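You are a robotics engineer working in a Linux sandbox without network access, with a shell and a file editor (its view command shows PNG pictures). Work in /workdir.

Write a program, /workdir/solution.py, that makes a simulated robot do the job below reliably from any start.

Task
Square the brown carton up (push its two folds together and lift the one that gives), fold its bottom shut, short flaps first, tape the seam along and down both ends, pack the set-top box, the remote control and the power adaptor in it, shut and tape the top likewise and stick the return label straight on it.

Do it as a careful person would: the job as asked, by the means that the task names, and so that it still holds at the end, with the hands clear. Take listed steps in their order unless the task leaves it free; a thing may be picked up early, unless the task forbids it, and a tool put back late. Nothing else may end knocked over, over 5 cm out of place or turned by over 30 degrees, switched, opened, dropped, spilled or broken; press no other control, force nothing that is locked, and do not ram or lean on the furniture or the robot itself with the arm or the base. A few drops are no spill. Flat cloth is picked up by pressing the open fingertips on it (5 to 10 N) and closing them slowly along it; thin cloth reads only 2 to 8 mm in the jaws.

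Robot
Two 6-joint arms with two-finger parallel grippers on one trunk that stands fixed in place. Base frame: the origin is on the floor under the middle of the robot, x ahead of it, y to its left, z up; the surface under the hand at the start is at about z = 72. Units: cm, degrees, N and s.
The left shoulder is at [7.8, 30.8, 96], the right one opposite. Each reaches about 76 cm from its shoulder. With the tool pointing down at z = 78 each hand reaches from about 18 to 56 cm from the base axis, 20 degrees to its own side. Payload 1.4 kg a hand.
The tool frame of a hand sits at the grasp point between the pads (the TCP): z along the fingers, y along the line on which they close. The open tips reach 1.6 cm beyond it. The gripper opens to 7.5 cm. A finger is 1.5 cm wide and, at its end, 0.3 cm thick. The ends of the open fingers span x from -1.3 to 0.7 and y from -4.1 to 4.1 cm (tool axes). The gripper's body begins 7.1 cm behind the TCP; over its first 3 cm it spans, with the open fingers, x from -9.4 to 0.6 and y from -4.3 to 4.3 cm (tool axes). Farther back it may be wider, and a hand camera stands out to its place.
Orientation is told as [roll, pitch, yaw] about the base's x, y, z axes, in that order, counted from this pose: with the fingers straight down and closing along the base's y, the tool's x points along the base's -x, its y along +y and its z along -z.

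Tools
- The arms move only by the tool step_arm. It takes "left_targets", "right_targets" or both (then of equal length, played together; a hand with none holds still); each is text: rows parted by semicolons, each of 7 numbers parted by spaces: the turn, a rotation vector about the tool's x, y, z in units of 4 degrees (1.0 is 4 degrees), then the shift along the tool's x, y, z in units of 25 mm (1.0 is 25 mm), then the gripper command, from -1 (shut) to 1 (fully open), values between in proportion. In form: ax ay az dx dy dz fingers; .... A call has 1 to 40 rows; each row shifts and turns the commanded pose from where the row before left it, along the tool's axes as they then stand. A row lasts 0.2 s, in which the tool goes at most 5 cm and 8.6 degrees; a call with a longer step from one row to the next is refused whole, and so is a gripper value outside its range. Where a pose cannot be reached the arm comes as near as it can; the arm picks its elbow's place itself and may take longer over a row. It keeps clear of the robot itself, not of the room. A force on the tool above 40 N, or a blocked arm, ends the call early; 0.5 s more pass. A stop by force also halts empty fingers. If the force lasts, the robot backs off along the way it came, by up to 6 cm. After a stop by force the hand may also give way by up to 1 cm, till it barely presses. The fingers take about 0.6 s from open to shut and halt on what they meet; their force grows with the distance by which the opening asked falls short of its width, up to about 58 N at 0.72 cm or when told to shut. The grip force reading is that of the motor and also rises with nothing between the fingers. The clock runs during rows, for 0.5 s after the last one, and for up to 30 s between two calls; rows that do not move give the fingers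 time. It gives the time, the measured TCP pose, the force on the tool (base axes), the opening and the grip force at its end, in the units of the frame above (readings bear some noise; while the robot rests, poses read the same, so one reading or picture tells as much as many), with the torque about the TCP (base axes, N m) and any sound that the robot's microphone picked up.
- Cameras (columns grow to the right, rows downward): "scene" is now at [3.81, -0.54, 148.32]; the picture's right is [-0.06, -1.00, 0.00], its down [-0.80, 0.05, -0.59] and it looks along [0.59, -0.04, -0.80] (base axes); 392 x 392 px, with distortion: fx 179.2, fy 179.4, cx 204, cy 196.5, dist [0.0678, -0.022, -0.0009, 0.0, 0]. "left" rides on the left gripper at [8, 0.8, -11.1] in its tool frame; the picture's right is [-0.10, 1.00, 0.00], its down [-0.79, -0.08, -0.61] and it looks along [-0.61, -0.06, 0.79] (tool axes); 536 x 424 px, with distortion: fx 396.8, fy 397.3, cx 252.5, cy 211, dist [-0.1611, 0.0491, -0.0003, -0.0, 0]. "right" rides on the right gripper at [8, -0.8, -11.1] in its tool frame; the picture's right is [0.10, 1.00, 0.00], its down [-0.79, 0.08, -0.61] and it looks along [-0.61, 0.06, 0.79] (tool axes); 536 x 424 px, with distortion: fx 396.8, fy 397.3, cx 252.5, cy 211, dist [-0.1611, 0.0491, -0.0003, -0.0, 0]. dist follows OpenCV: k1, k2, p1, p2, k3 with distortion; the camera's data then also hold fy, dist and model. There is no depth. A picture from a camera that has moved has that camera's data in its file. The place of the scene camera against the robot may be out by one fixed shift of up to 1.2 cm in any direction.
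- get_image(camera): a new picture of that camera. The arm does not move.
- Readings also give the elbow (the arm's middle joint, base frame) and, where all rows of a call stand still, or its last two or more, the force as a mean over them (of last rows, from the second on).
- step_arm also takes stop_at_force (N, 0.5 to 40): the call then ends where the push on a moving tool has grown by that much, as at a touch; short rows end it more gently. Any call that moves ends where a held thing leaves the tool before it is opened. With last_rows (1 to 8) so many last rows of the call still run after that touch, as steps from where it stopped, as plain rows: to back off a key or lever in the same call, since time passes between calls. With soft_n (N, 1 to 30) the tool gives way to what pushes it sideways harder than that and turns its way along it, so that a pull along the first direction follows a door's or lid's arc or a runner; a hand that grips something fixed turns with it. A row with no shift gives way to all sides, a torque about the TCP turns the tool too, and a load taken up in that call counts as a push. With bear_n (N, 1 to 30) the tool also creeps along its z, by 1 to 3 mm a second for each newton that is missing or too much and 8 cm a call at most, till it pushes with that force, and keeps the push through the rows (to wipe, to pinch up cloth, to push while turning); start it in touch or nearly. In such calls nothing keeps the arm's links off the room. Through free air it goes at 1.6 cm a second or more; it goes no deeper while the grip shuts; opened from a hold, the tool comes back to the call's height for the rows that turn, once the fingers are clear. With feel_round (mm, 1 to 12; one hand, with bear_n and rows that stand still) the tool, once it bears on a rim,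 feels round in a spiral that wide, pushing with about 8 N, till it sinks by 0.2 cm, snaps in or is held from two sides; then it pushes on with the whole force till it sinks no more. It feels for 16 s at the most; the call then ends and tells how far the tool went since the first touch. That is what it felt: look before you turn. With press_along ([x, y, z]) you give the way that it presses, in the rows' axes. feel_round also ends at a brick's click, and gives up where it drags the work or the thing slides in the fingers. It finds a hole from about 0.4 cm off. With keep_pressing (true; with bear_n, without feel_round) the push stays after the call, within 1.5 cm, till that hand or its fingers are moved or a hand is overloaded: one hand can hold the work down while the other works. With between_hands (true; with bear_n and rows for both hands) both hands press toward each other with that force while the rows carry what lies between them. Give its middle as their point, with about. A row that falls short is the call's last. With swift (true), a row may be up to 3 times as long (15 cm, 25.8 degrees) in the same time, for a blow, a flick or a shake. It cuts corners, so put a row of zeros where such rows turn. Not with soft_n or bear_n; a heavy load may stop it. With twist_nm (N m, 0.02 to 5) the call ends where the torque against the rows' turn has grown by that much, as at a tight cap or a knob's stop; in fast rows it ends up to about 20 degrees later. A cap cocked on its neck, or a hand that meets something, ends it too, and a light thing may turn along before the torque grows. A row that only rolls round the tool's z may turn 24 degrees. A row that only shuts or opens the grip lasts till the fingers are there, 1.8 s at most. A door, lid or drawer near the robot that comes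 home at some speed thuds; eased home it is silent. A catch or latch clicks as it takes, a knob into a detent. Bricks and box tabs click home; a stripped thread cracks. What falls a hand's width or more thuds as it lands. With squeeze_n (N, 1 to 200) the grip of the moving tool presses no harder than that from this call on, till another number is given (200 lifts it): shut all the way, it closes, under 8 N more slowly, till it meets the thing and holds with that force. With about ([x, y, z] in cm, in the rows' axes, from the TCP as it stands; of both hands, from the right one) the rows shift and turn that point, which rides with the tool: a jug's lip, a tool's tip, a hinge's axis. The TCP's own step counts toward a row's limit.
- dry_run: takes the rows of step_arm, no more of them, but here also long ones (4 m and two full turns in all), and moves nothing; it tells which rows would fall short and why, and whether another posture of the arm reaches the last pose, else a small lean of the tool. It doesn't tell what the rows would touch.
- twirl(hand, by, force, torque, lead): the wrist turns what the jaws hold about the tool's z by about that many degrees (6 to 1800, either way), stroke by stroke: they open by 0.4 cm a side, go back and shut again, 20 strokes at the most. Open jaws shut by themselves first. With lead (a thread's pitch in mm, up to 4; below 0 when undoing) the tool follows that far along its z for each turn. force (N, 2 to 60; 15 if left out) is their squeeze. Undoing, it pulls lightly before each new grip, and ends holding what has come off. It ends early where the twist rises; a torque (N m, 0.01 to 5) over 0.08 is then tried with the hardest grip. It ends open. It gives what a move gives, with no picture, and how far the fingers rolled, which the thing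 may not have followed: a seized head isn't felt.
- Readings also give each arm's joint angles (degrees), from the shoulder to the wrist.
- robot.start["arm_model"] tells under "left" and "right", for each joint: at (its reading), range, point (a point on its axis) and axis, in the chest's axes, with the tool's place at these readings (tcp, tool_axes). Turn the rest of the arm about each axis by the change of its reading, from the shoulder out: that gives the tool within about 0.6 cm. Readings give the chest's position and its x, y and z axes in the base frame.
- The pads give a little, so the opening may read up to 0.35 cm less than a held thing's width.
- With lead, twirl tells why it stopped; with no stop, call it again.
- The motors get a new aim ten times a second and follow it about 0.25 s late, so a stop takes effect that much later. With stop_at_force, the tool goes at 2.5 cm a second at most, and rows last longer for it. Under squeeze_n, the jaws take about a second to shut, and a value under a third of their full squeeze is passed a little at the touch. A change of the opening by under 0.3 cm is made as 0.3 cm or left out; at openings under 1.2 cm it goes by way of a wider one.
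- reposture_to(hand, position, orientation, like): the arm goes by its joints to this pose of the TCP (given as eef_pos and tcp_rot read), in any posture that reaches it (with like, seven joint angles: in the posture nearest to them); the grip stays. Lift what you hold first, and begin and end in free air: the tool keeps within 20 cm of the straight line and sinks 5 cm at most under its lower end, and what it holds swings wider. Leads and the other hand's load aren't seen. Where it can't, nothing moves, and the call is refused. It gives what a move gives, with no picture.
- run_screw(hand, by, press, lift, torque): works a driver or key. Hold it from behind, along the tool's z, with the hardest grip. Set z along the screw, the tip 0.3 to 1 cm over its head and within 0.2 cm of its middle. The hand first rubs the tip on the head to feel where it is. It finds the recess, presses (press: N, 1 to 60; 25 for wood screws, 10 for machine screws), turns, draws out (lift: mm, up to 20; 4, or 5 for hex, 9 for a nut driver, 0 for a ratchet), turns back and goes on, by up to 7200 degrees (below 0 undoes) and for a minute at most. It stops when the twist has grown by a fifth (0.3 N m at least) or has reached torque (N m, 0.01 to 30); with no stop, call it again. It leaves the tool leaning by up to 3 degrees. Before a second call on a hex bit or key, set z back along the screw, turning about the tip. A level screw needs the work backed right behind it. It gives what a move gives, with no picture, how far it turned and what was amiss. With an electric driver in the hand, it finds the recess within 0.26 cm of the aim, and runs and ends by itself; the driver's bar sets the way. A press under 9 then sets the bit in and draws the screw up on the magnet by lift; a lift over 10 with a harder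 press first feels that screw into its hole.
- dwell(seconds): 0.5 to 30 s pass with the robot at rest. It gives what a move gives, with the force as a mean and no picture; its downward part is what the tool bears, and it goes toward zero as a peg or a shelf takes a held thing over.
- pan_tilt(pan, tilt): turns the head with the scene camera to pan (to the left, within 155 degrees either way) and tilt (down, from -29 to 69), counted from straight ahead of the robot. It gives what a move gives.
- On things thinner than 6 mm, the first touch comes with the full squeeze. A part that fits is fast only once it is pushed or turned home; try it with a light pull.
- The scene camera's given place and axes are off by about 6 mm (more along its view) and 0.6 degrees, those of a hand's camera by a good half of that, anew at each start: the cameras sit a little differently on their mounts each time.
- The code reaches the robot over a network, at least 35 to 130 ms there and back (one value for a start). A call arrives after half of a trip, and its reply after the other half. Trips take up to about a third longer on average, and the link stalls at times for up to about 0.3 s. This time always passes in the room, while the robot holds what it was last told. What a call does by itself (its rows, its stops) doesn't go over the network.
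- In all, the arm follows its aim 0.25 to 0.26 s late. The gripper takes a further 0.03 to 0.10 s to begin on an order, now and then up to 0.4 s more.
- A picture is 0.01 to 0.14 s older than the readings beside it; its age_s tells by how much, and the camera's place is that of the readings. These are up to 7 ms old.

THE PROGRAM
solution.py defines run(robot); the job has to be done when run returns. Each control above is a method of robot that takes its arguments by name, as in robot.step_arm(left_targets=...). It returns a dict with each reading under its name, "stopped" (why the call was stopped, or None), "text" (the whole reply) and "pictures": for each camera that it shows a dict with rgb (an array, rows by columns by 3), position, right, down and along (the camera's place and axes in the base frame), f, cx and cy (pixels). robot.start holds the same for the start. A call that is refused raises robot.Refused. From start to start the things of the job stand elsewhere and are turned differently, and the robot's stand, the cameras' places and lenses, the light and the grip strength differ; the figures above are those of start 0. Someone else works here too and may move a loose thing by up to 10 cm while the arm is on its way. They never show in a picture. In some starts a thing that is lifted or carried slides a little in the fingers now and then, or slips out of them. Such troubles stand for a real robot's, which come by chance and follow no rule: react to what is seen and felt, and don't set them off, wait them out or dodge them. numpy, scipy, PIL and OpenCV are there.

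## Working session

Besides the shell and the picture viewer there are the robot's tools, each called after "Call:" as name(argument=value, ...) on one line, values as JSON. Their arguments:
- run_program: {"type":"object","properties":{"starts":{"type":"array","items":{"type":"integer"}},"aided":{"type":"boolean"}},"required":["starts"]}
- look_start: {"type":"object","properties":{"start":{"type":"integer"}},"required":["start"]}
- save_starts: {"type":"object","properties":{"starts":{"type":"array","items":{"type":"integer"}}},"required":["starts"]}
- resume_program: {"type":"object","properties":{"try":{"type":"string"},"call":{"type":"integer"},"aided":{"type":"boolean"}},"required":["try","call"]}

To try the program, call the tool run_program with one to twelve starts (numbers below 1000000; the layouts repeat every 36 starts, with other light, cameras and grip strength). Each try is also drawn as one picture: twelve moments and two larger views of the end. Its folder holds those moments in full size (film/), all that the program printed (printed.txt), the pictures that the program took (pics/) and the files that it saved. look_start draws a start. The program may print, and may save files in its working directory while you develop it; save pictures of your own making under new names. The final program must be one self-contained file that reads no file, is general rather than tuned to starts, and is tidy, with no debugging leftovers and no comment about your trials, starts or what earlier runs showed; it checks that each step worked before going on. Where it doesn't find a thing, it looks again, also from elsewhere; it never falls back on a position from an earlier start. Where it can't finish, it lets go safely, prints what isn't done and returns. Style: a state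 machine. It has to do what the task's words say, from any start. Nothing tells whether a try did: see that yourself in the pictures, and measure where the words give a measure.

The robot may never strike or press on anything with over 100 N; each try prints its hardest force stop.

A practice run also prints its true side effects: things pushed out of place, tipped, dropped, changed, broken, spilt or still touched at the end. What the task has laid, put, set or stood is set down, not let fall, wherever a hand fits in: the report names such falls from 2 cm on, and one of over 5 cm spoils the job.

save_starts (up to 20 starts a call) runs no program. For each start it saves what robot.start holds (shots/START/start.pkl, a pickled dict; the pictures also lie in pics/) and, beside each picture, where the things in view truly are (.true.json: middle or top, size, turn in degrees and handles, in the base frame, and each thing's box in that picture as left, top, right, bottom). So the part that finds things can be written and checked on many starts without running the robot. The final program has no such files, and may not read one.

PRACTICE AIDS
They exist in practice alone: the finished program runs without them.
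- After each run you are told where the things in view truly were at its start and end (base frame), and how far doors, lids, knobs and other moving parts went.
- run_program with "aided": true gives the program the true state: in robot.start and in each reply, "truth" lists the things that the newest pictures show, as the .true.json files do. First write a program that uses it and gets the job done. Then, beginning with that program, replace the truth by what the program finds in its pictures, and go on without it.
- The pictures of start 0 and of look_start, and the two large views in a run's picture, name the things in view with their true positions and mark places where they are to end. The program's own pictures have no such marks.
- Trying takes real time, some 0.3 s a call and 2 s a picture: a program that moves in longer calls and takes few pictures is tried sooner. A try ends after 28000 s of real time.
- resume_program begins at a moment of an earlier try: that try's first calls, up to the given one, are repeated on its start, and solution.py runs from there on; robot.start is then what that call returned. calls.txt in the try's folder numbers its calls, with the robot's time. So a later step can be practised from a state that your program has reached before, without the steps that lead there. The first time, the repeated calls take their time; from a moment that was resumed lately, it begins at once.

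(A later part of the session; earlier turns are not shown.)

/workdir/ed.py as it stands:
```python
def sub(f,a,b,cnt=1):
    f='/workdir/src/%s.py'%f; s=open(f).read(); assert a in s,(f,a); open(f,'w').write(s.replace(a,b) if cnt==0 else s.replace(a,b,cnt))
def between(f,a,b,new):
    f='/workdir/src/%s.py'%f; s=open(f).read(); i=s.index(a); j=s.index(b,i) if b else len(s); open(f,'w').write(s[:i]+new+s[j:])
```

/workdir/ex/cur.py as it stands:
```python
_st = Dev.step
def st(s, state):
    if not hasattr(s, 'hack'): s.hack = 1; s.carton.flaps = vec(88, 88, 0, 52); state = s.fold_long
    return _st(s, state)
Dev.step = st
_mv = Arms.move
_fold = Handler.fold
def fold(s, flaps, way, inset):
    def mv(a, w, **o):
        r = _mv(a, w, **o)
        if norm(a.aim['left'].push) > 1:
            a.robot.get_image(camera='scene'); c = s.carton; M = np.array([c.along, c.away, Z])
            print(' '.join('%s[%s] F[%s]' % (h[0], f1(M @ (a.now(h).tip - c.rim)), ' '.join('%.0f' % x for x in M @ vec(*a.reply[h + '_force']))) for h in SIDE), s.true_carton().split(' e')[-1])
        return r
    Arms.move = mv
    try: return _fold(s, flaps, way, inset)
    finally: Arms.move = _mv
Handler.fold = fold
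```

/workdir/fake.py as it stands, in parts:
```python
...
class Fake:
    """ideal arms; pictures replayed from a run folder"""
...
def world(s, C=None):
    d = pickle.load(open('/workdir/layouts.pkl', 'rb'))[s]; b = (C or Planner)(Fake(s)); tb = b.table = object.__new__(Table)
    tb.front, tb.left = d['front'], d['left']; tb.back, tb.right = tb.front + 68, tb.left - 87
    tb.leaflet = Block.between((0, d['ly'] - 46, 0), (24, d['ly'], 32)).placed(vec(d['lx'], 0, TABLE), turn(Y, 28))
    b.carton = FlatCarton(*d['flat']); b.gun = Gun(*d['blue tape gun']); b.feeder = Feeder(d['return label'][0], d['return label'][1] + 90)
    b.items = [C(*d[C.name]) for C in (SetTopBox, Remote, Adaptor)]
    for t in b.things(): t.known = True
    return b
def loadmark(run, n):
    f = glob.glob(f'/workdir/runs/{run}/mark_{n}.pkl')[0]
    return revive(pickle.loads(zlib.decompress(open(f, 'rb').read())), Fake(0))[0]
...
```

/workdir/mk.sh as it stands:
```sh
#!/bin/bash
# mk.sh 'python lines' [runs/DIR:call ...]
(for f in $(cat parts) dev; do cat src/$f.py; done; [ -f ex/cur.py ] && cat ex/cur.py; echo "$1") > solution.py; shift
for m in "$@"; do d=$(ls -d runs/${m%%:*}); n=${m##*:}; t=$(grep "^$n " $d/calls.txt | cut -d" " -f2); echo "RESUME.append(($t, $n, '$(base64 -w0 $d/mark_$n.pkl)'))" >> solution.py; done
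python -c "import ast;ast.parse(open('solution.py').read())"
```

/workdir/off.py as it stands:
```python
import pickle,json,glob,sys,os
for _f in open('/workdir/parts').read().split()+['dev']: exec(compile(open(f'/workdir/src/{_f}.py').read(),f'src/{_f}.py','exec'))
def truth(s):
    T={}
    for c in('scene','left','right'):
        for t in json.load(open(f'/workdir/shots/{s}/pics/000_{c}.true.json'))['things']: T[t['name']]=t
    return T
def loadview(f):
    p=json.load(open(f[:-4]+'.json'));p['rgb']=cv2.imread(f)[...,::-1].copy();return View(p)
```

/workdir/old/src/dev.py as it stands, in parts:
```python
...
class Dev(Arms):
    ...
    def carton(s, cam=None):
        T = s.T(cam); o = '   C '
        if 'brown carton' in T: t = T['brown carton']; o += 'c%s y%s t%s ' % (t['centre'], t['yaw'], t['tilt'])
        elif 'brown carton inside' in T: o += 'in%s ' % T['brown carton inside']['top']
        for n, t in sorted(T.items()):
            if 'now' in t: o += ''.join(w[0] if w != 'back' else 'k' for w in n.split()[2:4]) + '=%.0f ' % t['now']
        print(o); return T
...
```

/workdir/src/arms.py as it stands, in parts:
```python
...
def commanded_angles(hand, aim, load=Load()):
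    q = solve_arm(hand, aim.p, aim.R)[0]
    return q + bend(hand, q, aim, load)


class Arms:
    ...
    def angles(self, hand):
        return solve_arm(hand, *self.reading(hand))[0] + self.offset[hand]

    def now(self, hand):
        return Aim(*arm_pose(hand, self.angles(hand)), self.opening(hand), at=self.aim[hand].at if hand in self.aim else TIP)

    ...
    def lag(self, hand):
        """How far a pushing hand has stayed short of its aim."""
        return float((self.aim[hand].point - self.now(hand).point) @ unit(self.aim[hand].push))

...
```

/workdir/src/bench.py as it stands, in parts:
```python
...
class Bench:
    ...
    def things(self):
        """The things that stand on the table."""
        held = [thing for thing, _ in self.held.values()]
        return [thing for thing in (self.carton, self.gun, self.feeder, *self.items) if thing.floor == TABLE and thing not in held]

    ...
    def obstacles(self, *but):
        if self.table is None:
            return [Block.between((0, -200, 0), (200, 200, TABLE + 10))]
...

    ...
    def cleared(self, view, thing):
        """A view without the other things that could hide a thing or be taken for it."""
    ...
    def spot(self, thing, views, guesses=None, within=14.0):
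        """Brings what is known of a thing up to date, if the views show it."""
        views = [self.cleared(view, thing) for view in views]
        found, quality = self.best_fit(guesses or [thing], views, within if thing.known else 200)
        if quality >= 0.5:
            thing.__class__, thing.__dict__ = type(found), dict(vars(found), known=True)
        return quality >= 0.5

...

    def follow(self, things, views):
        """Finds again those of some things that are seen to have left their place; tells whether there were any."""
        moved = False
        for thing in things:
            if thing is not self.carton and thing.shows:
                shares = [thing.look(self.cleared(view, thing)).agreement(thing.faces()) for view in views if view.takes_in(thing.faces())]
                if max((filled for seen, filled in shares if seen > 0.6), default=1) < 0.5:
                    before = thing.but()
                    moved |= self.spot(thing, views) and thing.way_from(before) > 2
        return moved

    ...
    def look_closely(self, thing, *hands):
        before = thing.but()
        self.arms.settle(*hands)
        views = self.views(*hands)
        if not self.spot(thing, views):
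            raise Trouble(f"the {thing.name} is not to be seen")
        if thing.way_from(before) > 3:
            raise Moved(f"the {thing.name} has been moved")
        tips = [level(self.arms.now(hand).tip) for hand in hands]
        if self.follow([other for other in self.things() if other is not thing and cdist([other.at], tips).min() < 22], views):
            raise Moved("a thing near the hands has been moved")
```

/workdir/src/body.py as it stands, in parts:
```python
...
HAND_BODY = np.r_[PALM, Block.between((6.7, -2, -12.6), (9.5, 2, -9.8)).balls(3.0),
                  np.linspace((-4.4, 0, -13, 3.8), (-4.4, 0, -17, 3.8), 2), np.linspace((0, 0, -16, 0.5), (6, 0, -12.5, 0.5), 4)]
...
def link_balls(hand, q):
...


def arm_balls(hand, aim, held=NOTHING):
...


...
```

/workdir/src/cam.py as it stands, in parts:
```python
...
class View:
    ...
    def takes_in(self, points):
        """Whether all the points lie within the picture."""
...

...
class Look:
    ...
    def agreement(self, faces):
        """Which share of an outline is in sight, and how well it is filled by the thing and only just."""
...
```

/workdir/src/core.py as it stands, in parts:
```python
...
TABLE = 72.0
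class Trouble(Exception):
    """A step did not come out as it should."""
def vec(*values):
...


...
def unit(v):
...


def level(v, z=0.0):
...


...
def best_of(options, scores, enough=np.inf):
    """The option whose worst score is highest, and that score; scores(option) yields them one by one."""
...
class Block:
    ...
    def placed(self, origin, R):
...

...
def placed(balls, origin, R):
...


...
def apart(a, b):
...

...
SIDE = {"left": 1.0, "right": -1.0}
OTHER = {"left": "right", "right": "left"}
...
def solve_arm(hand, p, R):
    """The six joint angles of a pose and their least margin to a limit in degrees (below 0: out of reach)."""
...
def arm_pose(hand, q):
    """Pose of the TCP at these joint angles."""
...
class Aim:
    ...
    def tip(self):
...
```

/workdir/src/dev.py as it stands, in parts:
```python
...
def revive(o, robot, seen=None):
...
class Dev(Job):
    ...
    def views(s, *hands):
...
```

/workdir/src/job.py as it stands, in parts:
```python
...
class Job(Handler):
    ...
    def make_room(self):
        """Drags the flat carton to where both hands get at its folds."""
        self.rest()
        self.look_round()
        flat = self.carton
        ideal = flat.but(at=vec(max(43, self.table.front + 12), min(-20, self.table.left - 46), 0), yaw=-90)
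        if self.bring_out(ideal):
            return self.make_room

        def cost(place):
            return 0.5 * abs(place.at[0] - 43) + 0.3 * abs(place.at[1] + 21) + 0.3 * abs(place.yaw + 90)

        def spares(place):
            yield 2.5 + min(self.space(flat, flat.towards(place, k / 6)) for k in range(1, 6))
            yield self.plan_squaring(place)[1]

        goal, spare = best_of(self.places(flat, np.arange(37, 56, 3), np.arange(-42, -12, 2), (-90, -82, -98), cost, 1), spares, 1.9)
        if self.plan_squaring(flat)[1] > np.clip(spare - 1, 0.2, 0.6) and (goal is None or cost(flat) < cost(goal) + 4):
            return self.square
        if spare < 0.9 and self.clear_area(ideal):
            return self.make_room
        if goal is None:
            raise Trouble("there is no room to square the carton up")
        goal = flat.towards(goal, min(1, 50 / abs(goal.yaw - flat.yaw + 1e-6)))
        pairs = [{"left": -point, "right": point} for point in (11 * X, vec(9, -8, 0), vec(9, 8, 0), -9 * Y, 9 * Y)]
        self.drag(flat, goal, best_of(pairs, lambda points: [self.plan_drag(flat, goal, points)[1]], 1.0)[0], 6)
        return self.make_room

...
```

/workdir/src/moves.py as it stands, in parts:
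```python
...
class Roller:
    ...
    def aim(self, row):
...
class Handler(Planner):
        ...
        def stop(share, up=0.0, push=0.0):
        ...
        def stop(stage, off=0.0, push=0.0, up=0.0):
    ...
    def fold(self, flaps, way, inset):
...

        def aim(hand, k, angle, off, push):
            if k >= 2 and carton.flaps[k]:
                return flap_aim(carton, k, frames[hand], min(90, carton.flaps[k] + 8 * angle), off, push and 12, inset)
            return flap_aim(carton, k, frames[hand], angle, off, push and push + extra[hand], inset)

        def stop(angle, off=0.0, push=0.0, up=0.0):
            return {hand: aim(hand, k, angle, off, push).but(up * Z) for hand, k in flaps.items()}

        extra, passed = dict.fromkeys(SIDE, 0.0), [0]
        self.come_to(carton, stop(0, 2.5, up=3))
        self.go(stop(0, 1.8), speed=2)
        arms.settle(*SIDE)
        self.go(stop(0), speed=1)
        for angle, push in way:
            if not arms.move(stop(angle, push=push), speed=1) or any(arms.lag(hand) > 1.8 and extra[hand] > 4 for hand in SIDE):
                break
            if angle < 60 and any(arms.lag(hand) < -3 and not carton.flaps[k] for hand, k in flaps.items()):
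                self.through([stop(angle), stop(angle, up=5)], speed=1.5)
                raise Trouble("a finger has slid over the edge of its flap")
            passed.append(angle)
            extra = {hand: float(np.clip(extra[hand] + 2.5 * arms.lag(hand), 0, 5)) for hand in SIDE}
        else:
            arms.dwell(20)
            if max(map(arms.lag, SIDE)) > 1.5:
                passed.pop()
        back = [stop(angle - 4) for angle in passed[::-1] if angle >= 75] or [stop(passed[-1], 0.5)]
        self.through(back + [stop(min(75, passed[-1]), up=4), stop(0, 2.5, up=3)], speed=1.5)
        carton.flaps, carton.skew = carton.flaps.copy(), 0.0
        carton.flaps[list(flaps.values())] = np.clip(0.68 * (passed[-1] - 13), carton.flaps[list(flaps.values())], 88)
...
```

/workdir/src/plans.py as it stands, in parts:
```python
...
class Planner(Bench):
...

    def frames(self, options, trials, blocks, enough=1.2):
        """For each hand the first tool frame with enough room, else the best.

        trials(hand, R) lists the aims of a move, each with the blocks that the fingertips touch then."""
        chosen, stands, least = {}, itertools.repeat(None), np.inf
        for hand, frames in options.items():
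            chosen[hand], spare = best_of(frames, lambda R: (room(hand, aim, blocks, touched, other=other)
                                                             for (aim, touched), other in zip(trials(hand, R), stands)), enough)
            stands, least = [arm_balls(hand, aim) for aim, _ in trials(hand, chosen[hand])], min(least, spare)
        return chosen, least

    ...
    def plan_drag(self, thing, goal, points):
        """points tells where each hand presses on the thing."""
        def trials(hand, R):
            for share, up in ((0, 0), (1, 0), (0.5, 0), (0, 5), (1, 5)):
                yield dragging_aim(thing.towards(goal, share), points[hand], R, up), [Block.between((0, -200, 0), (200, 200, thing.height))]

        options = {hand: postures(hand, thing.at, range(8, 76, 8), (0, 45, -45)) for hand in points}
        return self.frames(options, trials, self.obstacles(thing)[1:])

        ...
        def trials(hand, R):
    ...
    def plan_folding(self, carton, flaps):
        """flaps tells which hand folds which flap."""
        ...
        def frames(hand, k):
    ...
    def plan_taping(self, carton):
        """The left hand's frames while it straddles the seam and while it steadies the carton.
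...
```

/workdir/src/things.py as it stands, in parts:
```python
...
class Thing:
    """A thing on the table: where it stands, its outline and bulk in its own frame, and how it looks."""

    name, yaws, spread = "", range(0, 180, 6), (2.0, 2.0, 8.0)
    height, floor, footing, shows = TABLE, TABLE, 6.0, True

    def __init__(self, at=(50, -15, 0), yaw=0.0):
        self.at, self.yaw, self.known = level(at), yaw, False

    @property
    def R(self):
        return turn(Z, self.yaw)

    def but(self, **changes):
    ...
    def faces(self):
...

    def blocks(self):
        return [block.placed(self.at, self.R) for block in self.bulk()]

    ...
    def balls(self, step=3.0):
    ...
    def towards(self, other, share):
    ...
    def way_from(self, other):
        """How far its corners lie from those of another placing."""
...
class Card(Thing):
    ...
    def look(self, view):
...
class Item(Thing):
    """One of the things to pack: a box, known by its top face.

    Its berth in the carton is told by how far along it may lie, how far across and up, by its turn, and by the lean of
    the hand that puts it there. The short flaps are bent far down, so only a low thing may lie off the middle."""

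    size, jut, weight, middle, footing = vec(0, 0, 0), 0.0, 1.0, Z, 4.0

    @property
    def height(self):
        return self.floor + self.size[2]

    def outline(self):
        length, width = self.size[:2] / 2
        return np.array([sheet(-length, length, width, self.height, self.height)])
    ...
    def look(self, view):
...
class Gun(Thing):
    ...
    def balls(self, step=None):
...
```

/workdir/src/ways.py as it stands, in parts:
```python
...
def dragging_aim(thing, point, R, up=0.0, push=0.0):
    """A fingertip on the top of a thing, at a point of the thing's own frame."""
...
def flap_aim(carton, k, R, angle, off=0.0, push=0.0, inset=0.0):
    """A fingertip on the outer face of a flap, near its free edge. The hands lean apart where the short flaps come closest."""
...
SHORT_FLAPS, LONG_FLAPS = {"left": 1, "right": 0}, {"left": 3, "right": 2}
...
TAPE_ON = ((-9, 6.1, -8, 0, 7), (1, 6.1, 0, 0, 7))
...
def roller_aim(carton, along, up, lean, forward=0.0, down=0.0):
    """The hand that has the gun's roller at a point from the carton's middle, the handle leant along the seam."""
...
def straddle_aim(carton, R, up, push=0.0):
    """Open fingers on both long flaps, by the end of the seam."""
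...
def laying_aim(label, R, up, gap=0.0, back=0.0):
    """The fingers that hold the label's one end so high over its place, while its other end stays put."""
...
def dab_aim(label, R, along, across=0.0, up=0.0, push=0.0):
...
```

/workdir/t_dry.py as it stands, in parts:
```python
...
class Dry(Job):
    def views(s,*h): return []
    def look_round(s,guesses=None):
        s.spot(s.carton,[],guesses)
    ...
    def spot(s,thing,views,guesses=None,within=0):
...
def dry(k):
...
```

```bash
cd /workdir && cat > /tmp/e.py <<'EOF'
from ed import *
between('moves','''        def aim(hand, k, angle, off, push):''','''        extra, passed''','''        def stop(angle, off=0.0, push=0.0, up=0.0):
            aims = {hand: flap_aim(carton, k, frames[hand], min(90, carton.flaps[k] + 8 * angle) if hand in holders else angle,
                                   off, push and push + extra[hand], inset).but(up * Z) for hand, k in flaps.items()}
            for hand in holders * (push > 0):
                aims[hand].push = -14 * Z - level(aims[OTHER[hand]].push)
            return aims

        holders = [hand for hand, k in flaps.items() if k >= 2 and carton.flaps[k]]
''')
sub('moves','''            extra = {hand: float(np.clip(extra[hand] + 2.5 * arms.lag(hand), 0, 5)) for hand in SIDE}''','''            extra = {hand: float(np.clip(extra[hand] + 2.5 * arms.lag(hand), 3 * len(holders) % 6, 5)) for hand in SIDE}''')
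sub('moves','3 * len(holders) % 6','3.0 * bool(holders)')
between('bench','''        moved = False
        for thing in things:''','''    def look_round''','''        moved = False
        for thing in things:
            if thing is not self.carton and thing.shows and self.missing(thing, views):
                before = thing.but()
                moved |= self.spot(thing, views) and thing.way_from(before) > 2
        return moved

''')
sub('bench','''    def follow(self, things, views):''','''    def missing(self, thing, views):
        """Whether the views show a thing's place, and not the thing in it."""
        shares = [thing.look(self.cleared(view, thing)).agreement(thing.faces())
                  for view in filter(thing.shown_by, views) if view.takes_in(thing.faces())]
        return max((filled for seen, filled in shares if seen > 0.6), default=1) < 0.5

    def follow(self, things, views):''')
sub('bench','''        views = [self.cleared(view, thing) for view in views]
        found''','''        views = [self.cleared(view, thing) for view in views[:1] + list(filter(thing.shown_by, views[1:]))]
        found''')
sub('bench','''        if not self.spot(thing, views):
            raise Trouble(f"the {thing.name} is not to be seen")
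        if thing.way''','''        if not self.spot(thing, views) and (thing is self.carton or self.missing(thing, views)):
            raise Trouble(f"the {thing.name} is not to be seen")
        if thing.way''')
sub('things','''    def blocks(self):
        return [block.placed''','''    def shown_by(self, view):
        """Whether a view looks down steeply enough for the outline to hold."""
        return unit(view.at - level(self.at, self.height))[2] > self.steepness

    def blocks(self):
        return [block.placed''')
sub('things','height, floor, footing, shows = TABLE, TABLE, 6.0, True','height, floor, footing, shows, steepness = TABLE, TABLE, 6.0, True, -1.0')
sub('things','size, jut, weight, middle, footing = vec(0, 0, 0), 0.0, 1.0, Z, 4.0','size, jut, weight, middle, footing, steepness = vec(0, 0, 0), 0.0, 1.0, Z, 4.0, 0.47')
EOF
python - < /tmp/e.py; ./mk.sh "MOST_TROUBLES=1; STOP_AT=['tape','fold_short']" 144_start2:191; cat src/cam.py | sed -n '/^class Look/,/^def search_plan/p' | head -90
```

```text
class Look:
    """How a kind of thing shows in a view: how like it each pixel is, and a measure that steps at its edge."""

    def __init__(self, view, likeness, contrast):
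        self.view, self.likeness, self.contrast = view, likeness.astype(np.float32), contrast
        self.votes = np.where(view.open, 2 * self.likeness - 1, 0).astype(np.float32)

    def cover(self, faces):
        return self.view.shape(self.view.project(faces))

    def score(self, faces):
        """The votes within an outline, weighted by the size of a pixel on the table."""
        return float(self.votes[self.cover(faces)].sum() * ((self.view.at[2] - TABLE) / self.view.focal[0]) ** 2)

    def agreement(self, faces):
        """Which share of an outline is in sight, and how well it is filled by the thing and only just."""
        inside = self.cover(faces)
        width = 2 * max(2, round(0.08 * math.sqrt(inside.sum()))) + 1
        ring = (cv2.dilate(inside.astype(np.uint8), np.ones((width, width))) > 0) & ~inside & self.view.open
        seen = inside & self.view.open
        filled = self.likeness[seen].sum() / (seen.sum() + self.likeness[ring].sum() + 1)
        return seen.sum() / (inside.sum() + 1), float(filled)

    def edges(self, faces, reach, shares):
        """For points on the outline of faces (camera axes): which are usable, their normals and the edge's pixels."""
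        view = self.view
        points = edge_points(faces, shares)
        pixels = view.pixels(points)
        along = view.pixels(points + 0.01 * (np.roll(faces, -1, 1) - faces)[:, :, None]) - pixels
        normals = along[..., ::-1] * (1, -1) / (np.linalg.norm(along, axis=-1, keepdims=True) + 1e-9)
        inward = view.pixels(points + 0.01 * (faces.mean(1)[:, None, None] - points)) - pixels
        normals *= -np.sign((normals * inward).sum(-1, keepdims=True))
        pixels, normals = pixels.reshape(-1, 2), normals.reshape(-1, 2)
        usable = ~pierces(view.rays(pixels + 0.3 * normals), faces) & (points[..., 2].ravel() > 3)
        offsets = np.arange(-reach - 3, reach + 3.1, 0.5)
        lines = pixels[:, None] + offsets[:, None] * normals[:, None]
        like, contrast, seen = (sample(image, lines) for image in (self.likeness, self.contrast, view.open))
        window = lambda image, a, b: sum(image[:, 6 + k:len(offsets) - 6 + k] for k in range(a, b + 1)) / (b - a + 1)
        step = np.maximum(window(contrast, -3, -1) - window(contrast, 1, 3), 0)
        gate = ramp(window(like, -6, -2) - window(like, 2, 6), 0.15, 0.6) * (window(seen, -6, 6) > 0.99)
        strength = step * gate / (1 + (offsets[6:-6] / reach) ** 2)
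        peak = strength.argmax(1)
        near = np.abs(np.arange(strength.shape[1]) - peak[:, None]) <= 3
        found = (near * step ** 3 * offsets[6:-6]).sum(1) / ((near * step ** 3).sum(1) + 1e-12)
        usable &= (gate[np.arange(len(peak)), peak] > 0.5) & (strength.max(1) > 0.01) & (seen[:, len(offsets) // 2] > 0.99)
        return usable, normals[usable], (pixels + found[:, None] * normals)[usable]


def edge_points(faces, shares):
    return faces[:, :, None] + shares[:, None] * (np.roll(faces, -1, 1) - faces)[:, :, None]


def pierces(rays, faces):
    """Whether rays from the origin go through any of the parallelograms."""
    frames = np.stack([faces[:, 0], faces[:, 1] - faces[:, 0], faces[:, 3] - faces[:, 0]], -1)
    k = np.einsum("fij,nj->nfi", np.linalg.pinv(frames), rays)
    return ((k[..., 1:] > 0) & (k[..., 1:] < k[..., :1])).all(-1).any(1)


def fit_edges(looks, model, spread, reaches, noise):
    """Fits numbers, each about 0 with its spread, so that the outlines of model(numbers) lie on the looks' edges.

    The model gives faces in each camera's axes. Reach and noise are in cm at the thing. Edge points of a look that
    face the same way share their weight. Returns the numbers and, for each look, how many edge points agree."""
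    spread, shares = np.asarray(spread, float), np.linspace(0.06, 0.94, 9)
    x = np.zeros(len(spread))
    for reach in reaches:
        faces = model(x * spread)
        scales = [look.view.focal[0] / max(8, np.median(f[..., 2])) for look, f in zip(looks, faces)]
        edges = [look.edges(f, max(2, round(reach * scale)), shares) for look, f, scale in zip(looks, faces, scales)]

        def misses(x):
            return [((look.view.pixels(edge_points(f, shares).reshape(-1, 3)[usable]) - target) * normals).sum(1) / scale
                    for look, f, scale, (usable, normals, target) in zip(looks, model(x * spread), scales, edges)]

        miss = np.concatenate(misses(x))
        slope = np.array([np.concatenate(misses(x + 1e-3 * e)) - miss for e in np.eye(len(x))]).T / 1e-3
        alike = np.concatenate([np.exp(-cdist(normals, normals, "sqeuclidean") / 0.1).sum(1) for _, normals, _ in edges])
        share = 2 / np.maximum(alike, 5) / noise ** 2
        step = np.zeros(len(x))
        for width in (2 * reach, reach / 2, reach / 4, reach / 5):
            weight = share / (1 + ((miss + slope @ step) / max(width, 2 * noise)) ** 2) ** 2
            normal = slope.T @ (weight[:, None] * slope) + np.eye(len(x))
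            step = -np.linalg.solve(normal, slope.T @ (weight * miss) + x)
        x = x + step
    return x * spread, [int((np.abs(m) < 0.35).sum()) for m in misses(x)]


PLAN_CORNER, PLAN_STEP, PLAN_SHAPE = vec(100, 45, 0), 0.4, (220, 320)
```

Call:
resume_program(try="144_start2", call=191, aided=true)

```text
start 2: the program ran to its end; ended at 403 s after 30 calls; force stops 0; side effects: none; picture: runs/154_start2/film.png
truly, at the start (base frame, cm): set-top box middle [27.1, 12.0, 73.4], turned 79.0 degrees; brown carton inside top [35.9, -13.5, 79.8], turned -89.0 degrees; remote control middle [44.3, 14.0, 73.0], turned -1.0 degrees; power adaptor middle [38.8, 6.1, 73.5], turned -13.0 degrees; return label middle [58.0, 9.2, 79.5], turned -99.0 degrees; brown carton front bottom flap middle [31.4, -13.6, 72.2], turned to 0.0 degrees (shut 90.0, open 0.0); brown carton left bottom flap middle [31.8, -10.1, 72.8], turned to 0.0 degrees (shut 90.0, open 0.0); brown carton back bottom flap middle [31.7, -28.6, 73.1], turned to 0.0 degrees (shut 90.0, open 0.0); brown carton left wall middle [40.0, -9.9, 72.8], turned to 2.0 degrees (shut 90.0, open 0.0); brown carton back wall middle [40.3, -28.4, 73.1], turned to 178.0 degrees (shut 90.0, open 0.0); brown carton left top flap middle [48.3, -9.8, 72.8], turned to 0.0 degrees (shut 90.0, open 0.0); brown carton front top flap middle [48.7, -13.3, 72.2], turned to 0.0 degrees (shut 90.0, open 0.0); brown carton back top flap middle [48.9, -28.3, 73.1], turned to 0.0 degrees (shut 90.0, open 0.0); blue tape gun middle [44.7, -49.7, 74.9], turned 7.0 degrees
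truly, at the end (base frame, cm): brown carton inside top [46.4, -15.3, 88.6], turned -43.0 degrees; return label middle [58.0, 9.2, 79.5], turned -99.0 degrees; blue tape gun middle [42.9, -58.9, 74.9], turned 16.0 degrees; brown carton right bottom flap middle [52.0, -20.4, 88.6], turned to 93.2 degrees (shut 90.0, open 0.0); brown carton left bottom flap middle [41.1, -10.4, 88.4], turned to 95.8 degrees (shut 90.0, open 0.0); brown carton right top flap middle [54.7, -23.1, 76.2], turned to -0.0 degrees (shut 90.0, open 0.0); brown carton back bottom flap middle [49.8, -12.1, 91.5], turned to 52.4 degrees (shut 90.0, open 0.0)
truly, parts that move: brown carton front bottom flap turns from 90 (shut) to 0 (open) degrees: 0 at the start, 0 to 25.6 on the way, 13.1 at the end; brown carton left bottom flap turns from 90 (shut) to 0 (open) degrees: 0 at the start, 0 to 95.8 on the way, 95.8 at the end; brown carton back bottom flap turns from 90 (shut) to 0 (open) degrees: 0 at the start, 0 to 90.6 on the way, 52.4 at the end; brown carton left wall turns from 90 (shut) to 0 (open) degrees: 2 at the start, 2 to 91.1 on the way, 88.8 at the end; brown carton back wall turns from 90 (shut) to 0 (open) degrees: 178 at the start, 88.9 to 178 on the way, 91.2 at the end; brown carton left top flap turns from 90 (shut) to 0 (open) degrees: 0 at the start, 0 to 0 on the way, -0 at the end; brown carton front top flap turns from 90 (shut) to 0 (open) degrees: 0 at the start, -1 to 5.2 on the way, -0.2 at the end; brown carton back top flap turns from 90 (shut) to 0 (open) degrees: 0 at the start, -2.3 to 1.4 on the way, -2.3 at the end
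l[1.6 1.7 -0.5] F[0 6 17] r[-0.2 -7.2 5.3] F[3 -4 -0] [0.6 0.3 0.0 0.5] w91/90 f96,93,11,91
l[1.6 -0.1 -0.5] F[3 8 16] r[-0.4 -5.8 5.7] F[4 -7 2] [0.7 0.4 0.0 0.5] w91/90 f96,93,24,91
STOP 217 row 1 (left hand): the arm was blocked (hand on something outside)
lag-2.1..-0.4>14 a long flap does not go down
191 fold_long: ?
Not done: shut and tape its bottom
```

```bash
cd /workdir && sed -i 's/aims\[hand\].push = -14 \* Z - level(aims\[OTHER\[hand\]\].push)/aims[hand].push = -15 * Z - 0.3 * level(aims[OTHER[hand]].push)/' src/moves.py && ./mk.sh "MOST_TROUBLES=1; STOP_AT=['tape','fold_short']" 144_start2:191
cat > t_a.py <<'EOF'
from fake import *
for n in (67,92,115,131,137):
    j=loadmark('144_start16',n); c=j.carton; print(n,c.at[:2].round(1),'%.0f'%c.yaw, j.table.front,j.table.left,[(t.name[:3],t.at[:2].round(0).tolist(),round(t.yaw)) for t in j.things()[1:]])
    print('   ',[ (h, j.arms.now(h).tip.round(0).tolist(), j.arms.angles(h).round(0).tolist()) for h in SIDE], '%.1f'%apart(j.arms.balls('left'),j.arms.balls('right')))
EOF
python t_a.py; sed -n '115,136p' runs/144_start16/calls.txt | cut -d' ' -f1,2,4 | tr '\n' ';'; cat ex/refuse.py | head -30
```

```text
67 [ 53.1 -27. ] 0 25.599999999999994 15.399999999999999 [('tap', [54.0, -64.0], 15), ('lab', [53.0, 8.0], -2), ('set', [36.0, -3.0], 24), ('rem', [37.0, 10.0], 16), ('pow', [55.0, -9.0], 18)]
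    [('left', [24.0, 50.0, 96.0], [-48.0, 8.0, 98.0, 73.0, 90.0, -0.0]), ('right', [51.0, -66.0, 80.0], [-46.0, 66.0, 45.0, 50.0, 58.0, -55.0])] 65.3
92 [ 53.2 -27.1] 0 25.599999999999994 15.399999999999999 [('tap', [54.0, -64.0], 15), ('lab', [53.0, 8.0], -2), ('set', [36.0, -56.0], 175), ('rem', [37.0, 10.0], 16), ('pow', [55.0, -9.0], 18)]
    [('left', [24.0, 51.0, 96.0], [-48.0, 8.0, 97.0, 73.0, 90.0, 0.0]), ('right', [24.0, -51.0, 95.0], [-48.0, 8.0, 98.0, 72.0, 90.0, -0.0])] 57.4
115 [ 53.1 -27.1] 0 25.599999999999994 15.399999999999999 [('tap', [54.0, -64.0], 15), ('lab', [53.0, 8.0], -2), ('set', [36.0, -56.0], 175), ('rem', [37.0, 10.0], 16), ('pow', [30.0, -65.0], 3)]
    [('left', [24.0, 51.0, 96.0], [-48.0, 8.0, 97.0, 73.0, 90.0, 0.0]), ('right', [25.0, -51.0, 96.0], [-48.0, 8.0, 97.0, 73.0, 90.0, -0.0])] 57.4
131 [ 53.1 -27.1] 1 25.599999999999994 15.399999999999999 [('tap', [54.0, -64.0], 15), ('lab', [53.0, 8.0], -2), ('set', [36.0, -56.0], 175), ('rem', [37.0, 10.0], 16), ('pow', [30.0, -65.0], 3)]
    [('left', [24.0, 50.0, 95.0], [-49.0, 8.0, 99.0, 72.0, 89.0, -0.0]), ('right', [25.0, -51.0, 95.0], [-48.0, 10.0, 96.0, 73.0, 91.0, 1.0])] 57.7
137 [ 53.1 -27. ] 0 25.599999999999994 15.399999999999999 [('tap', [54.0, -64.0], 15), ('lab', [53.0, 8.0], -2), ('set', [36.0, -56.0], 175), ('rem', [37.0, 10.0], 16), ('pow', [30.0, -65.0], 3)]
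    [('left', [24.0, 50.0, 96.0], [-48.0, 7.0, 99.0, 71.0, 89.0, 1.0]), ('right', [25.0, -51.0, 94.0], [-48.0, 10.0, 98.0, 71.0, 90.0, 0.0])] 57.4
115 168.1 get_image;116 169.4 step_arm;117 169.5 get_image;118 178.1 step_arm;119 179.5 step_arm;120 180.3 step_arm;121 181.2 step_arm;122 182.1 step_arm;123 182.9 step_arm;124 183.7 step_arm;125 183.8 get_image;126 183.9 get_image;127 184.1 get_image;128 185.5 step_arm;129 186.4 step_arm;130 188.0 step_arm;131 195.2 step_arm;132 196.2 step_arm;133 196.4 get_image;134 204.8 step_arm;135 205.8 step_arm;136 206.7 step_arm;_play = Arms.play
def play(a, steps, *x, **k):
    before = dict(a.sent); goal = {h: a.command(h, s[-1]) for h, s in steps.items()} if False else None
    r = _play(a, steps, *x, **k)
    j = JOB[0]
    if 'other arm' in a.reply['text'] and not getattr(j, 'gave_up', 0):
        c = j.carton; M = np.array([c.along, c.away, Z])
        print([l for l in a.reply['text'].split('\n') if 'other arm' in l][0])
        Q = {}
        for h in SIDE:
            Q[h] = q = solve_arm(h, *before[h])[0]
            print(h, 'cmd q', f1(q), '| meas', f1(a.reply[h + '_joint angles']), '| tip', f1(M @ (a.now(h).point - c.rim)), 'cmd-meas', f1(M @ (before[h][0] - a.reading(h)[0])))
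            print('   joints', [f1(M @ (p - c.rim)) for p in arm_joints(h, q)], 'tcp', f1(M @ (before[h][0] - c.rim)))
        pickle.dump((Q, before), open('q.pkl', 'wb'))
        for cam in ('scene',): a.robot.get_image(camera=cam)
        j.gave_up = True; raise Trouble('probe')
    return r
Arms.play = play
JOB = []
_step = Dev.step
def step(s, st): JOB[:] = [s]; return _step(s, st)
Dev.step = step
```

Call:
resume_program(try="144_start2", call=191, aided=true)

```text
start 2: the program ran to its end; ended at 435 s after 49 calls; force stops 0; side effects: none; picture: runs/155_start2/film.png
truly, at the start (base frame, cm): set-top box middle [27.1, 12.0, 73.4], turned 79.0 degrees; brown carton inside top [35.9, -13.5, 79.8], turned -89.0 degrees; remote control middle [44.3, 14.0, 73.0], turned -1.0 degrees; power adaptor middle [38.8, 6.1, 73.5], turned -13.0 degrees; return label middle [58.0, 9.2, 79.5], turned -99.0 degrees; brown carton front bottom flap middle [31.4, -13.6, 72.2], turned to 0.0 degrees (shut 90.0, open 0.0); brown carton left bottom flap middle [31.8, -10.1, 72.8], turned to 0.0 degrees (shut 90.0, open 0.0); brown carton back bottom flap middle [31.7, -28.6, 73.1], turned to 0.0 degrees (shut 90.0, open 0.0); brown carton left wall middle [40.0, -9.9, 72.8], turned to 2.0 degrees (shut 90.0, open 0.0); brown carton back wall middle [40.3, -28.4, 73.1], turned to 178.0 degrees (shut 90.0, open 0.0); brown carton left top flap middle [48.3, -9.8, 72.8], turned to 0.0 degrees (shut 90.0, open 0.0); brown carton front top flap middle [48.7, -13.3, 72.2], turned to 0.0 degrees (shut 90.0, open 0.0); brown carton back top flap middle [48.9, -28.3, 73.1], turned to 0.0 degrees (shut 90.0, open 0.0); blue tape gun middle [44.7, -49.7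, 74.9], turned 7.0 degrees
truly, at the end (base frame, cm): brown carton inside top [45.7, -16.6, 88.6], turned -45.0 degrees; return label middle [58.0, 9.2, 79.5], turned -99.0 degrees; blue tape gun middle [42.9, -58.9, 74.9], turned 16.0 degrees; brown carton right bottom flap middle [51.3, -21.9, 88.6], turned to 93.3 degrees (shut 90.0, open 0.0); brown carton right wall middle [53.9, -24.7, 84.4], turned to 87.4 degrees (shut 90.0, open 0.0); brown carton left bottom flap middle [40.6, -11.7, 88.4], turned to 95.6 degrees (shut 90.0, open 0.0); brown carton right top flap middle [53.9, -24.7, 76.2], turned to -0.0 degrees (shut 90.0, open 0.0); brown carton back bottom flap middle [49.5, -13.7, 91.5], turned to 53.3 degrees (shut 90.0, open 0.0)
truly, parts that move: brown carton front bottom flap turns from 90 (shut) to 0 (open) degrees: 0 at the start, 0 to 90.6 on the way, 53.4 at the end; brown carton left bottom flap turns from 90 (shut) to 0 (open) degrees: 0 at the start, 0 to 95.6 on the way, 95.6 at the end; brown carton back bottom flap turns from 90 (shut) to 0 (open) degrees: 0 at the start, 0 to 90.5 on the way, 53.3 at the end; brown carton left wall turns from 90 (shut) to 0 (open) degrees: 2 at the start, 2 to 88.7 on the way, 87.4 at the end; brown carton back wall turns from 90 (shut) to 0 (open) degrees: 178 at the start, 91.3 to 178 on the way, 92.6 at the end; brown carton left top flap turns from 90 (shut) to 0 (open) degrees: 0 at the start, 0 to 0 on the way, -0 at the end; brown carton front top flap turns from 90 (shut) to 0 (open) degrees: 0 at the start, -1 to 2.3 on the way, 0.9 at the end; brown carton back top flap turns from 90 (shut) to 0 (open) degrees: 0 at the start, -0.6 to 1.4 on the way, -0.6 at the end
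l[1.5 2.9 -0.6] F[1 3 18] r[-0.1 -7.1 5.3] F[3 -5 -1] [0.4 0.2 0.0 -0.5] w89/90 f96,93,9,90
l[1.5 2.8 -0.7] F[3 4 18] r[-0.2 -6.1 5.3] F[3 -8 0] [0.3 0.1 0.0 -0.5] w89/90 f96,93,19,90
l[1.5 2.8 -0.7] F[4 6 19] r[-0.2 -5.2 4.9] F[4 -9 1] [0.3 0.1 0.0 -0.5] w89/90 f96,93,29,90
l[1.5 2.8 -0.6] F[1 6 18] r[-0.2 -4.3 4.3] F[4 -8 2] [0.3 0.1 0.0 -0.5] w89/90 f96,93,40,90
l[1.5 2.9 -0.7] F[6 5 17] r[-0.3 -3.3 3.2] F[0 -5 6] [0.3 0.1 0.0 -0.5] w89/90 f96,93,55,90
l[1.5 2.8 -0.7] F[7 3 16] r[-0.4 -2.7 1.6] F[-2 -2 7] [0.4 0.2 0.0 -0.5] w89/90 f96,93,74,90
l[1.5 2.7 -0.7] F[9 1 16] r[-0.4 -2.6 0.1] F[0 -2 8] [0.4 0.2 0.0 -0.5] w89/90 f96,93,91,90
l[1.5 2.8 -0.7] F[6 2 18] r[-0.4 -2.6 -0.1] F[-1 -2 15] [0.4 0.2 0.0 -0.5] w89/90 f96,93,91,90
lag-1.5..-0.5>90 191 fold_long: T1 @45,-17,136 e[-0.2 0.2 0.0 1.4] w87/90 f96,93,53,53
Not done: shut and tape its bottom
```

```bash
cd /workdir && cat > t_a.py <<'EOF'
from fake import *
j=loadmark('144_start16',115); flat=j.carton
j.rest=lambda *a:None; j.look_round=lambda *a:None
def drag(thing,goal,points,push):
    print(goal.at,goal.yaw,points)
    fr,sp=j.plan_drag(thing,goal,points); print(sp)
    for share,up in ((0,5),(0,0),(.5,0),(1,0)):
        A={h:dragging_aim(thing.towards(goal,share),points[h],fr[h],up) for h in points}
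        L={h:link_balls(h,solve_arm(h,A[h].p,A[h].R)[0]) for h in A}; P={h:placed(HAND_BODY,A[h].p,A[h].R) for h in A}
        print(share,up,'LL %.1f  lP-rL %.1f rP-lL %.1f PP %.1f'%(apart(L['left'],L['right']),apart(P['left'],L['right']),apart(P['right'],L['left']),apart(P['left'],P['right'])), [(A[h].tip.round(0).tolist(),A[h].R[:,2].round(1).tolist()) for h in A])
    pts=points
    for points in [{"left": -point, "right": point} for point in (11 * X, vec(9, -8, 0), vec(9, 8, 0), -9 * Y, 9 * Y)]: print(points['right'], '%.2f'%j.plan_drag(thing,goal,points)[1])
j.drag=drag
j.make_room()
EOF
python t_a.py; cat t_palm.py | head -20
```

```text
[ 45.17 -27.63   0.  ] -49.564943280474814 {'left': array([-11.,  -0.,  -0.]), 'right': array([11.,  0.,  0.])}
1.401303719849031
0 5 LL 6.7  lP-rL 7.0 rP-lL 14.4 PP 8.0 [([42.0, -27.0, 79.0], [0.5, -0.6, -0.7]), ([64.0, -27.0, 79.0], [0.4, 0.0, -0.9])]
0 0 LL 8.5  lP-rL 9.7 rP-lL 14.4 PP 8.0 [([42.0, -27.0, 74.0], [0.5, -0.6, -0.7]), ([64.0, -27.0, 74.0], [0.4, 0.0, -0.9])]
0.5 0 LL 15.2  lP-rL 15.6 rP-lL 17.7 PP 10.4 [([39.0, -23.0, 74.0], [0.5, -0.6, -0.7]), ([59.0, -32.0, 74.0], [0.4, 0.0, -0.9])]
1 0 LL 20.0  lP-rL 16.1 rP-lL 20.9 PP 14.3 [([38.0, -19.0, 74.0], [0.5, -0.6, -0.7]), ([52.0, -36.0, 74.0], [0.4, 0.0, -0.9])]
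[11.  0.  0.] 1.40
[ 9. -8.  0.] 2.07
[9. 8. 0.] -3.43
[-0. -9. -0.] 1.28
[0. 9. 0.] -9.56
from fake import *
import sys
for m in sys.argv[1:]:
    d, n = m.split(':')
    job = loadmark(d, int(n)); c = job.carton; M = np.array([c.along, c.away, Z])
    a, b, sp = job.plan_taping(c)
    gun = Grasp("right", *next(job.gun.holds())).load(job.gun)
    def dist(R, row, sh, push=16):
        q = commanded_angles("right", roller_aim(c, *row).but(sh*c.away), gun)
        ql = commanded_angles("left", steady_aim(c, R, 0, push))
        P = arm_pose("right", q); L = link_balls("left", ql); H = hand_balls(Aim(*arm_pose("left", ql), 0.0))
        own = hand_balls(Aim(*P, 2.2)); RL = link_balls("right", q)
        return apart(placed(HAND_BODY, *P), L), apart(own, L), apart(own, H), apart(RL, np.r_[L, H])
    print(m, c.at[:2].round(1), '%.0f %.2f' % (c.yaw, sp), 'z', (M @ b[:,2]).round(2), 'x', (M @ b[:,0]).round(2), 'q', solve_arm('left', steady_aim(c,b,0).p, b)[0].round(0))
    for row, sh in (((12.1,6.1,49,0,4),1.6), ((13.6,6.1,49,0,3),0), ((13.6,6.1,49,0,3),2.2), ((13.6,3.6,49,0,0),2.2), ((12.4,0.3,49,-4.5,1),1)):
        print('   ', row, sh, np.round(dist(b,row,sh),1))
```

```bash
cd /workdir && cat > t_a.py <<'EOF'
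from fake import *
def d(name,A):
    L={h:link_balls(h,commanded_angles(h,A[h])) for h in A}; P={h:placed(HAND_BODY,*arm_pose(h,commanded_angles(h,A[h]))) for h in A}
    print(name,'LL %.1f  lP-rL %.1f rP-lL %.1f PP %.1f'%(apart(L['left'],L['right']),apart(P['left'],L['right']),apart(P['right'],L['left']),apart(P['left'],P['right'])))
import re
for run in ('144_start9','144_start10'):
  for f in sorted(glob.glob(f'runs/{run}/mark_*.pkl'),key=lambda f:int(re.findall(r'mark_(\d+)',f)[0])):
    j,name=revive(pickle.loads(zlib.decompress(open(f,'rb').read())),Fake(0)); c=j.carton; j.mishaps=0
    if name=='fold_short':
        fr,_=j.plan_folding(c,SHORT_FLAPS)
        for a in (90,152): d('short%d'%a,{h:flap_aim(c,k,fr[h],a,0,6) for h,k in SHORT_FLAPS.items()})
    if name=='tape':
        fr,_=j.plan_folding(c,LONG_FLAPS); d('long',{h:flap_aim(c,k,fr[h],90,0,9) for h,k in LONG_FLAPS.items()})
        a,b,_=j.plan_taping(c); d('strad',{'left':straddle_aim(c,a,.5,16),'right':roller_aim(c,*TAPE_ON[-1])})
    if name=='press':
        lay,ac,pr=j.laying; d('label',{'left':laying_aim(j.label,lay,1),'right':dab_aim(j.label,pr,0.6,0,0,6)})
EOF
python t_a.py
```

```text
short90 LL 13.4  lP-rL 12.9 rP-lL 11.6 PP 7.6
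short152 LL 9.0  lP-rL 9.3 rP-lL 9.4 PP 9.3
long LL 19.3  lP-rL 10.2 rP-lL 14.2 PP 3.2
strad LL 20.2  lP-rL 22.0 rP-lL 14.2 PP 14.7
short90 LL 13.8  lP-rL 13.2 rP-lL 12.0 PP 7.9
short152 LL 9.5  lP-rL 9.8 rP-lL 9.8 PP 9.8
long LL 21.2  lP-rL 11.1 rP-lL 15.0 PP 5.0
strad LL 21.0  lP-rL 22.7 rP-lL 15.1 PP 15.5
label LL 11.4  lP-rL 5.9 rP-lL 9.5 PP 2.2
short90 LL 13.4  lP-rL 12.9 rP-lL 11.6 PP 7.6
short152 LL 9.0  lP-rL 9.3 rP-lL 9.4 PP 9.3
long LL 14.7  lP-rL 12.2 rP-lL 11.0 PP 6.2
strad LL 20.2  lP-rL 22.0 rP-lL 14.2 PP 14.7
long LL 23.0  lP-rL 14.8 rP-lL 15.1 PP 5.1
strad LL 20.1  lP-rL 21.9 rP-lL 14.2 PP 14.7
short90 LL 13.7  lP-rL 13.1 rP-lL 12.0 PP 7.9
short152 LL 9.6  lP-rL 9.9 rP-lL 9.9 PP 9.9
long LL 18.7  lP-rL 15.5 rP-lL 11.7 PP 7.0
strad LL 20.9  lP-rL 22.6 rP-lL 15.1 PP 15.4
long LL 22.6  lP-rL 13.6 rP-lL 15.0 PP 4.7
strad LL 20.8  lP-rL 22.6 rP-lL 15.0 PP 15.4
label LL 16.0  lP-rL 10.2 rP-lL 11.9 PP 5.2
```

```bash
cd /workdir && cat > /tmp/e.py <<'EOF'
from ed import *
sub('plans','''    def frames(self, options, trials, blocks, enough=1.2):''','''    def frames(self, options, trials, blocks, enough=1.2, girth=0.0):''')
sub('plans','''each with the blocks that the fingertips touch then."""''','''each with the blocks that the fingertips touch then; girth keeps the arms farther apart."""''')
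sub('plans','''[arm_balls(hand, aim) for aim, _ in trials(hand, chosen[hand])], min(least, spare)''','''[arm_balls(hand, aim) + (0, 0, 0, girth) for aim, _ in trials(hand, chosen[hand])], min(least, spare)''')
sub('plans','return self.frames(options, trials, self.obstacles(thing)[1:])','return self.frames(options, trials, self.obstacles(thing)[1:], girth=7)')
sub('job','''        self.drag(flat, goal, best_of(pairs, lambda points: [self.plan_drag(flat, goal, points)[1]], 1.0)[0], 6)
''','''        pairs = pairs[self.mishaps % 5:] + pairs[:self.mishaps % 5]
        self.drag(flat, goal, best_of(pairs, lambda points: [self.plan_drag(flat, goal, points)[1]], 1.0)[0], 6)
''')
EOF
python - < /tmp/e.py; rm -f ex/cur.py; cat t_dry.py; export OMP_NUM_THREADS=1; (timeout 400 python t_dry.py 35 16 > /tmp/a.txt 2>&1 &  timeout 400 python t_dry.py 26 > /tmp/b.txt 2>&1; wait); cat /tmp/a.txt /tmp/b.txt | cut -c1-900
```

```text
from fake import *
def _cmd(s,h,a): s.last_q[h]=solve_arm(h,a.p,a.R)[0]; return a.p,a.R
_real=Arms.command
Arms.command=_cmd
class Dry(Job):
    def views(s,*h): return []
    def look_round(s,guesses=None):
        s.spot(s.carton,[],guesses)
    tt=0
    def spot(s,thing,views,guesses=None,within=0):
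        if guesses: g=guesses[0]; thing.__class__,thing.__dict__=type(g),dict(vars(g),known=True)
        return True
    def holding(s,h): return h in s.held
    def go(s,ways,**o):
        pass
        for h,w in ways.items():
            for a in (w if isinstance(w,list) else [w]):
                if margin(h,a)<0: s.o+=' !%s%.0f'%(h[0],margin(h,a))
        super().go(ways,**o)
    def step2(s): pass
    def pick(s,t,g): s.o+=' %s%.0f/%.1f'%(g.hand[0].upper(),math.degrees(math.acos(-g.R[2,2])),s.grasp_room(g,t,t)); super().pick(t,g); s.arms.robot.width[g.hand]=t.width
    def put(s,h,p): s.o+='>%.0f,%.0f'%tuple(p.at[:2])*isinstance(p,Item); super().put(h,p)
    def drag(s,t,g,*a): s.o+=' drag%.0f'%t.way_from(g); super().drag(t,g,*a)
    def lead(s,g): s.o+=" %s%.0f,%.0f,%.0f/%.1f"%("st"[g.tumbles-s.carton.tumbles],*g.at[:2],g.yaw,s.plan_clamp(s.carton,g)[1]); super().lead(g); s.tt=g.tumbles
    def check_unmoved(s,t): pass
    def peel(s): r=super().peel(); s.o+=' L%.1f'%s.plan_labelling(s.carton)[-1]; return r
    def fold(s,f,*a): s.o+=' f%.1f'%s.plan_folding(s.carton,f)[1]; return super().fold(f,*a)
    def tape(s): s.o+=' T%.1f'%s.plan_taping(s.carton)[2]; return super().tape()
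    def release(s,h,p,g):
        if p.floor>TABLE: s.o+=' P%.1f'%s.plan_packing(*s.held[h],s.carton)[2]
        s.arms.robot.width[h]=0; super().release(h,p,g)
Carton.top_in=lambda c,v: ('taped','plain','open')[b.tt-1] if c.taped else ('plain','open')[b.tt]
Carton.roofed_in=lambda c,v: True
Carton.taped_share=lambda c,v: 1
_pl=Arms.play
def play(s,steps,*a,**k):
    r=_pl(s,steps,*a,**k); s.heard='snap rip'
    if any(s.aim[h].push.any() for h in SIDE):
        lq,ld=dict(s.last_q),dict(s.lead)
        d=apart(*[arm_balls(h,Aim(*_real(s,h,s.aim[h]),s.gap[h])) for h in SIDE]); s.last_q,s.lead=lq,ld
        if d<2: b.o+=' ~%.1f'%d
    return r
Arms.play=play
_tr=Arms.travel
def travel(s,goals,blocks):
    try: _tr(s,goals,blocks)
    except Trouble:
        b.dbg=(goals,blocks); raise
Arms.travel=travel
def dry(k):
    global b
    b=world(k,Dry); b.o=''; t0=time.time()
    if k==8: b.gun.at[1]=-57
    b.gun_home,b.taping=None,[Grasp("right",*next(b.gun.holds()))]; b.parking=vec(b.table.front+22,b.table.right,0); b.rest()
    st=b.stow_gun
    try:
        for n in range(45):
            if st: st=st(); b.o+=' |'
    except Trouble as e: b.o+=' TROUBLE %s %s'%(st.__name__,e)
    print(k,b.o.replace(' |','|'),'%.0fs %.0fs'%(time.time()-t0,b.arms.robot.t),flush=True)

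    return b
if __name__=='__main__':
    for k in map(int,sys.argv[1:]): dry(k)
35  R38/2.5| R12/2.5>45,-62| drag5||| t45,-15,85/1.2|| TROUBLE fetch_gun the tape gun is out of reach 12s 136s
Traceback (most recent call last):
  File "/workdir/t_dry.py", line 64, in <module>
    for k in map(int,sys.argv[1:]): dry(k)
                                    ~~~^^^
  File "/workdir/t_dry.py", line 58, in dry
    if st: st=st(); b.o+=' |'
              ~~^^
  File "src/job.py", line 183, in fold_long
    if down.all() and carton.way_from(before) < 4:
       ^^^^^^^^
AttributeError: 'bool' object has no attribute 'all'
Traceback (most recent call last):
  File "/workdir/t_dry.py", line 64, in <module>
    for k in map(int,sys.argv[1:]): dry(k)
                                    ~~~^^^
  File "/workdir/t_dry.py", line 58, in dry
    if st: st=st(); b.o+=' |'
              ~~^^
  File "src/job.py", line 183, in fold_long
    if down.all() and carton.way_from(before) < 4:
       ^^^^^^^^
AttributeError: 'bool' object has no attribute 'all'
```

```bash
cd /workdir && sed -i 's/^Carton.roofed_in=lambda c,v: True/Carton.roofed_in=lambda c,v: np.ones(2,bool)/' t_dry.py && cat > t_a.py <<'EOF'
from t_dry import *
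import t_dry
for k in (35,26):
    b=world(k,Dry); print(k,b.table.front,b.table.left,b.table.right,[(t.name[:3],t.at[:2].round(0).tolist(),round(t.yaw)) for t in b.things()])
    b=dry(k); print([(t.name[:3],t.at[:2].round(0).tolist(),round(t.yaw)) for t in b.things()])
    pickle.dump([vars(t) for t in (b.carton,b.gun,*b.items)],open(f'/tmp/w{k}.pkl','wb'))
EOF
export OMP_NUM_THREADS=1; (timeout 500 python t_a.py > /tmp/a.txt 2>&1 &  timeout 400 python t_dry.py 16 > /tmp/b.txt 2>&1; wait); cat /tmp/a.txt /tmp/b.txt | cut -c1-900
```

```text
35 34.39999999999999 11.0 -76.0 [('car', [48.0, -33.0], -99), ('tap', [61.0, -57.0], 12), ('lab', [68.0, -3.0], -17), ('set', [46.0, -6.0], -19), ('rem', [45.0, 5.0], -158), ('pow', [60.0, -0.0], 91)]
35  R38/2.5| R12/2.5>45,-62| drag5||| t45,-15,85/1.2|| TROUBLE fetch_gun the tape gun is out of reach 13s 136s
[('car', [45.0, -15.0], 85), ('tap', [54.0, -68.0], 0), ('lab', [68.0, -3.0], -17), ('set', [45.0, -62.0], -15), ('rem', [45.0, 5.0], -158), ('pow', [60.0, -0.0], 91)]
26 38.0 24.599999999999998 -62.400000000000006 [('car', [53.0, -16.0], -82), ('tap', [66.0, -45.0], 24), ('lab', [78.0, 13.0], -13), ('set', [64.0, 9.0], 162), ('rem', [57.0, 21.0], 16), ('pow', [50.0, 11.0], -90)]
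26  R38/2.4| drag10||| t49,-9,85/0.6|| R30/0.4| f0.7| s49,-15,136/0.1 f1.3| T0.3 s49,-15,142/2.1 R15/2.2|| s49,-25,85/0.2 t53,-9,95/1.2| t49,-13,85/1.5|| drag4 drag4 drag4 drag4 TROUBLE pack the set-top box cannot be taken 162s 479s
[('car', [49.0, -13.0], 85), ('tap', [48.0, -56.0], 30), ('lab', [78.0, 13.0], -13), ('set', [65.0, 9.0], 162), ('rem', [57.0, 21.0], 16), ('pow', [50.0, 11.0], -90)]
16  R38/2.5| R0/2.5>36,-60| R12/1.3>42,4| drag24| drag26||| t45,-15,85/1.2|| R38/2.2| f0.7| s45,-17,136/0.5 f1.3| T0.8 R15/2.5|| t45,-15,95/0.5| t45,-15,85/0.6|| R0/2.5 P0.6| R8/0.5 P0.8| R14/1.0 P0.4|| f0.7| s45,-19,136/0.5 f1.2| T0.8 R15/2.5|| L1.2| ~1.9|| R30/2.0| 55s 890s
```

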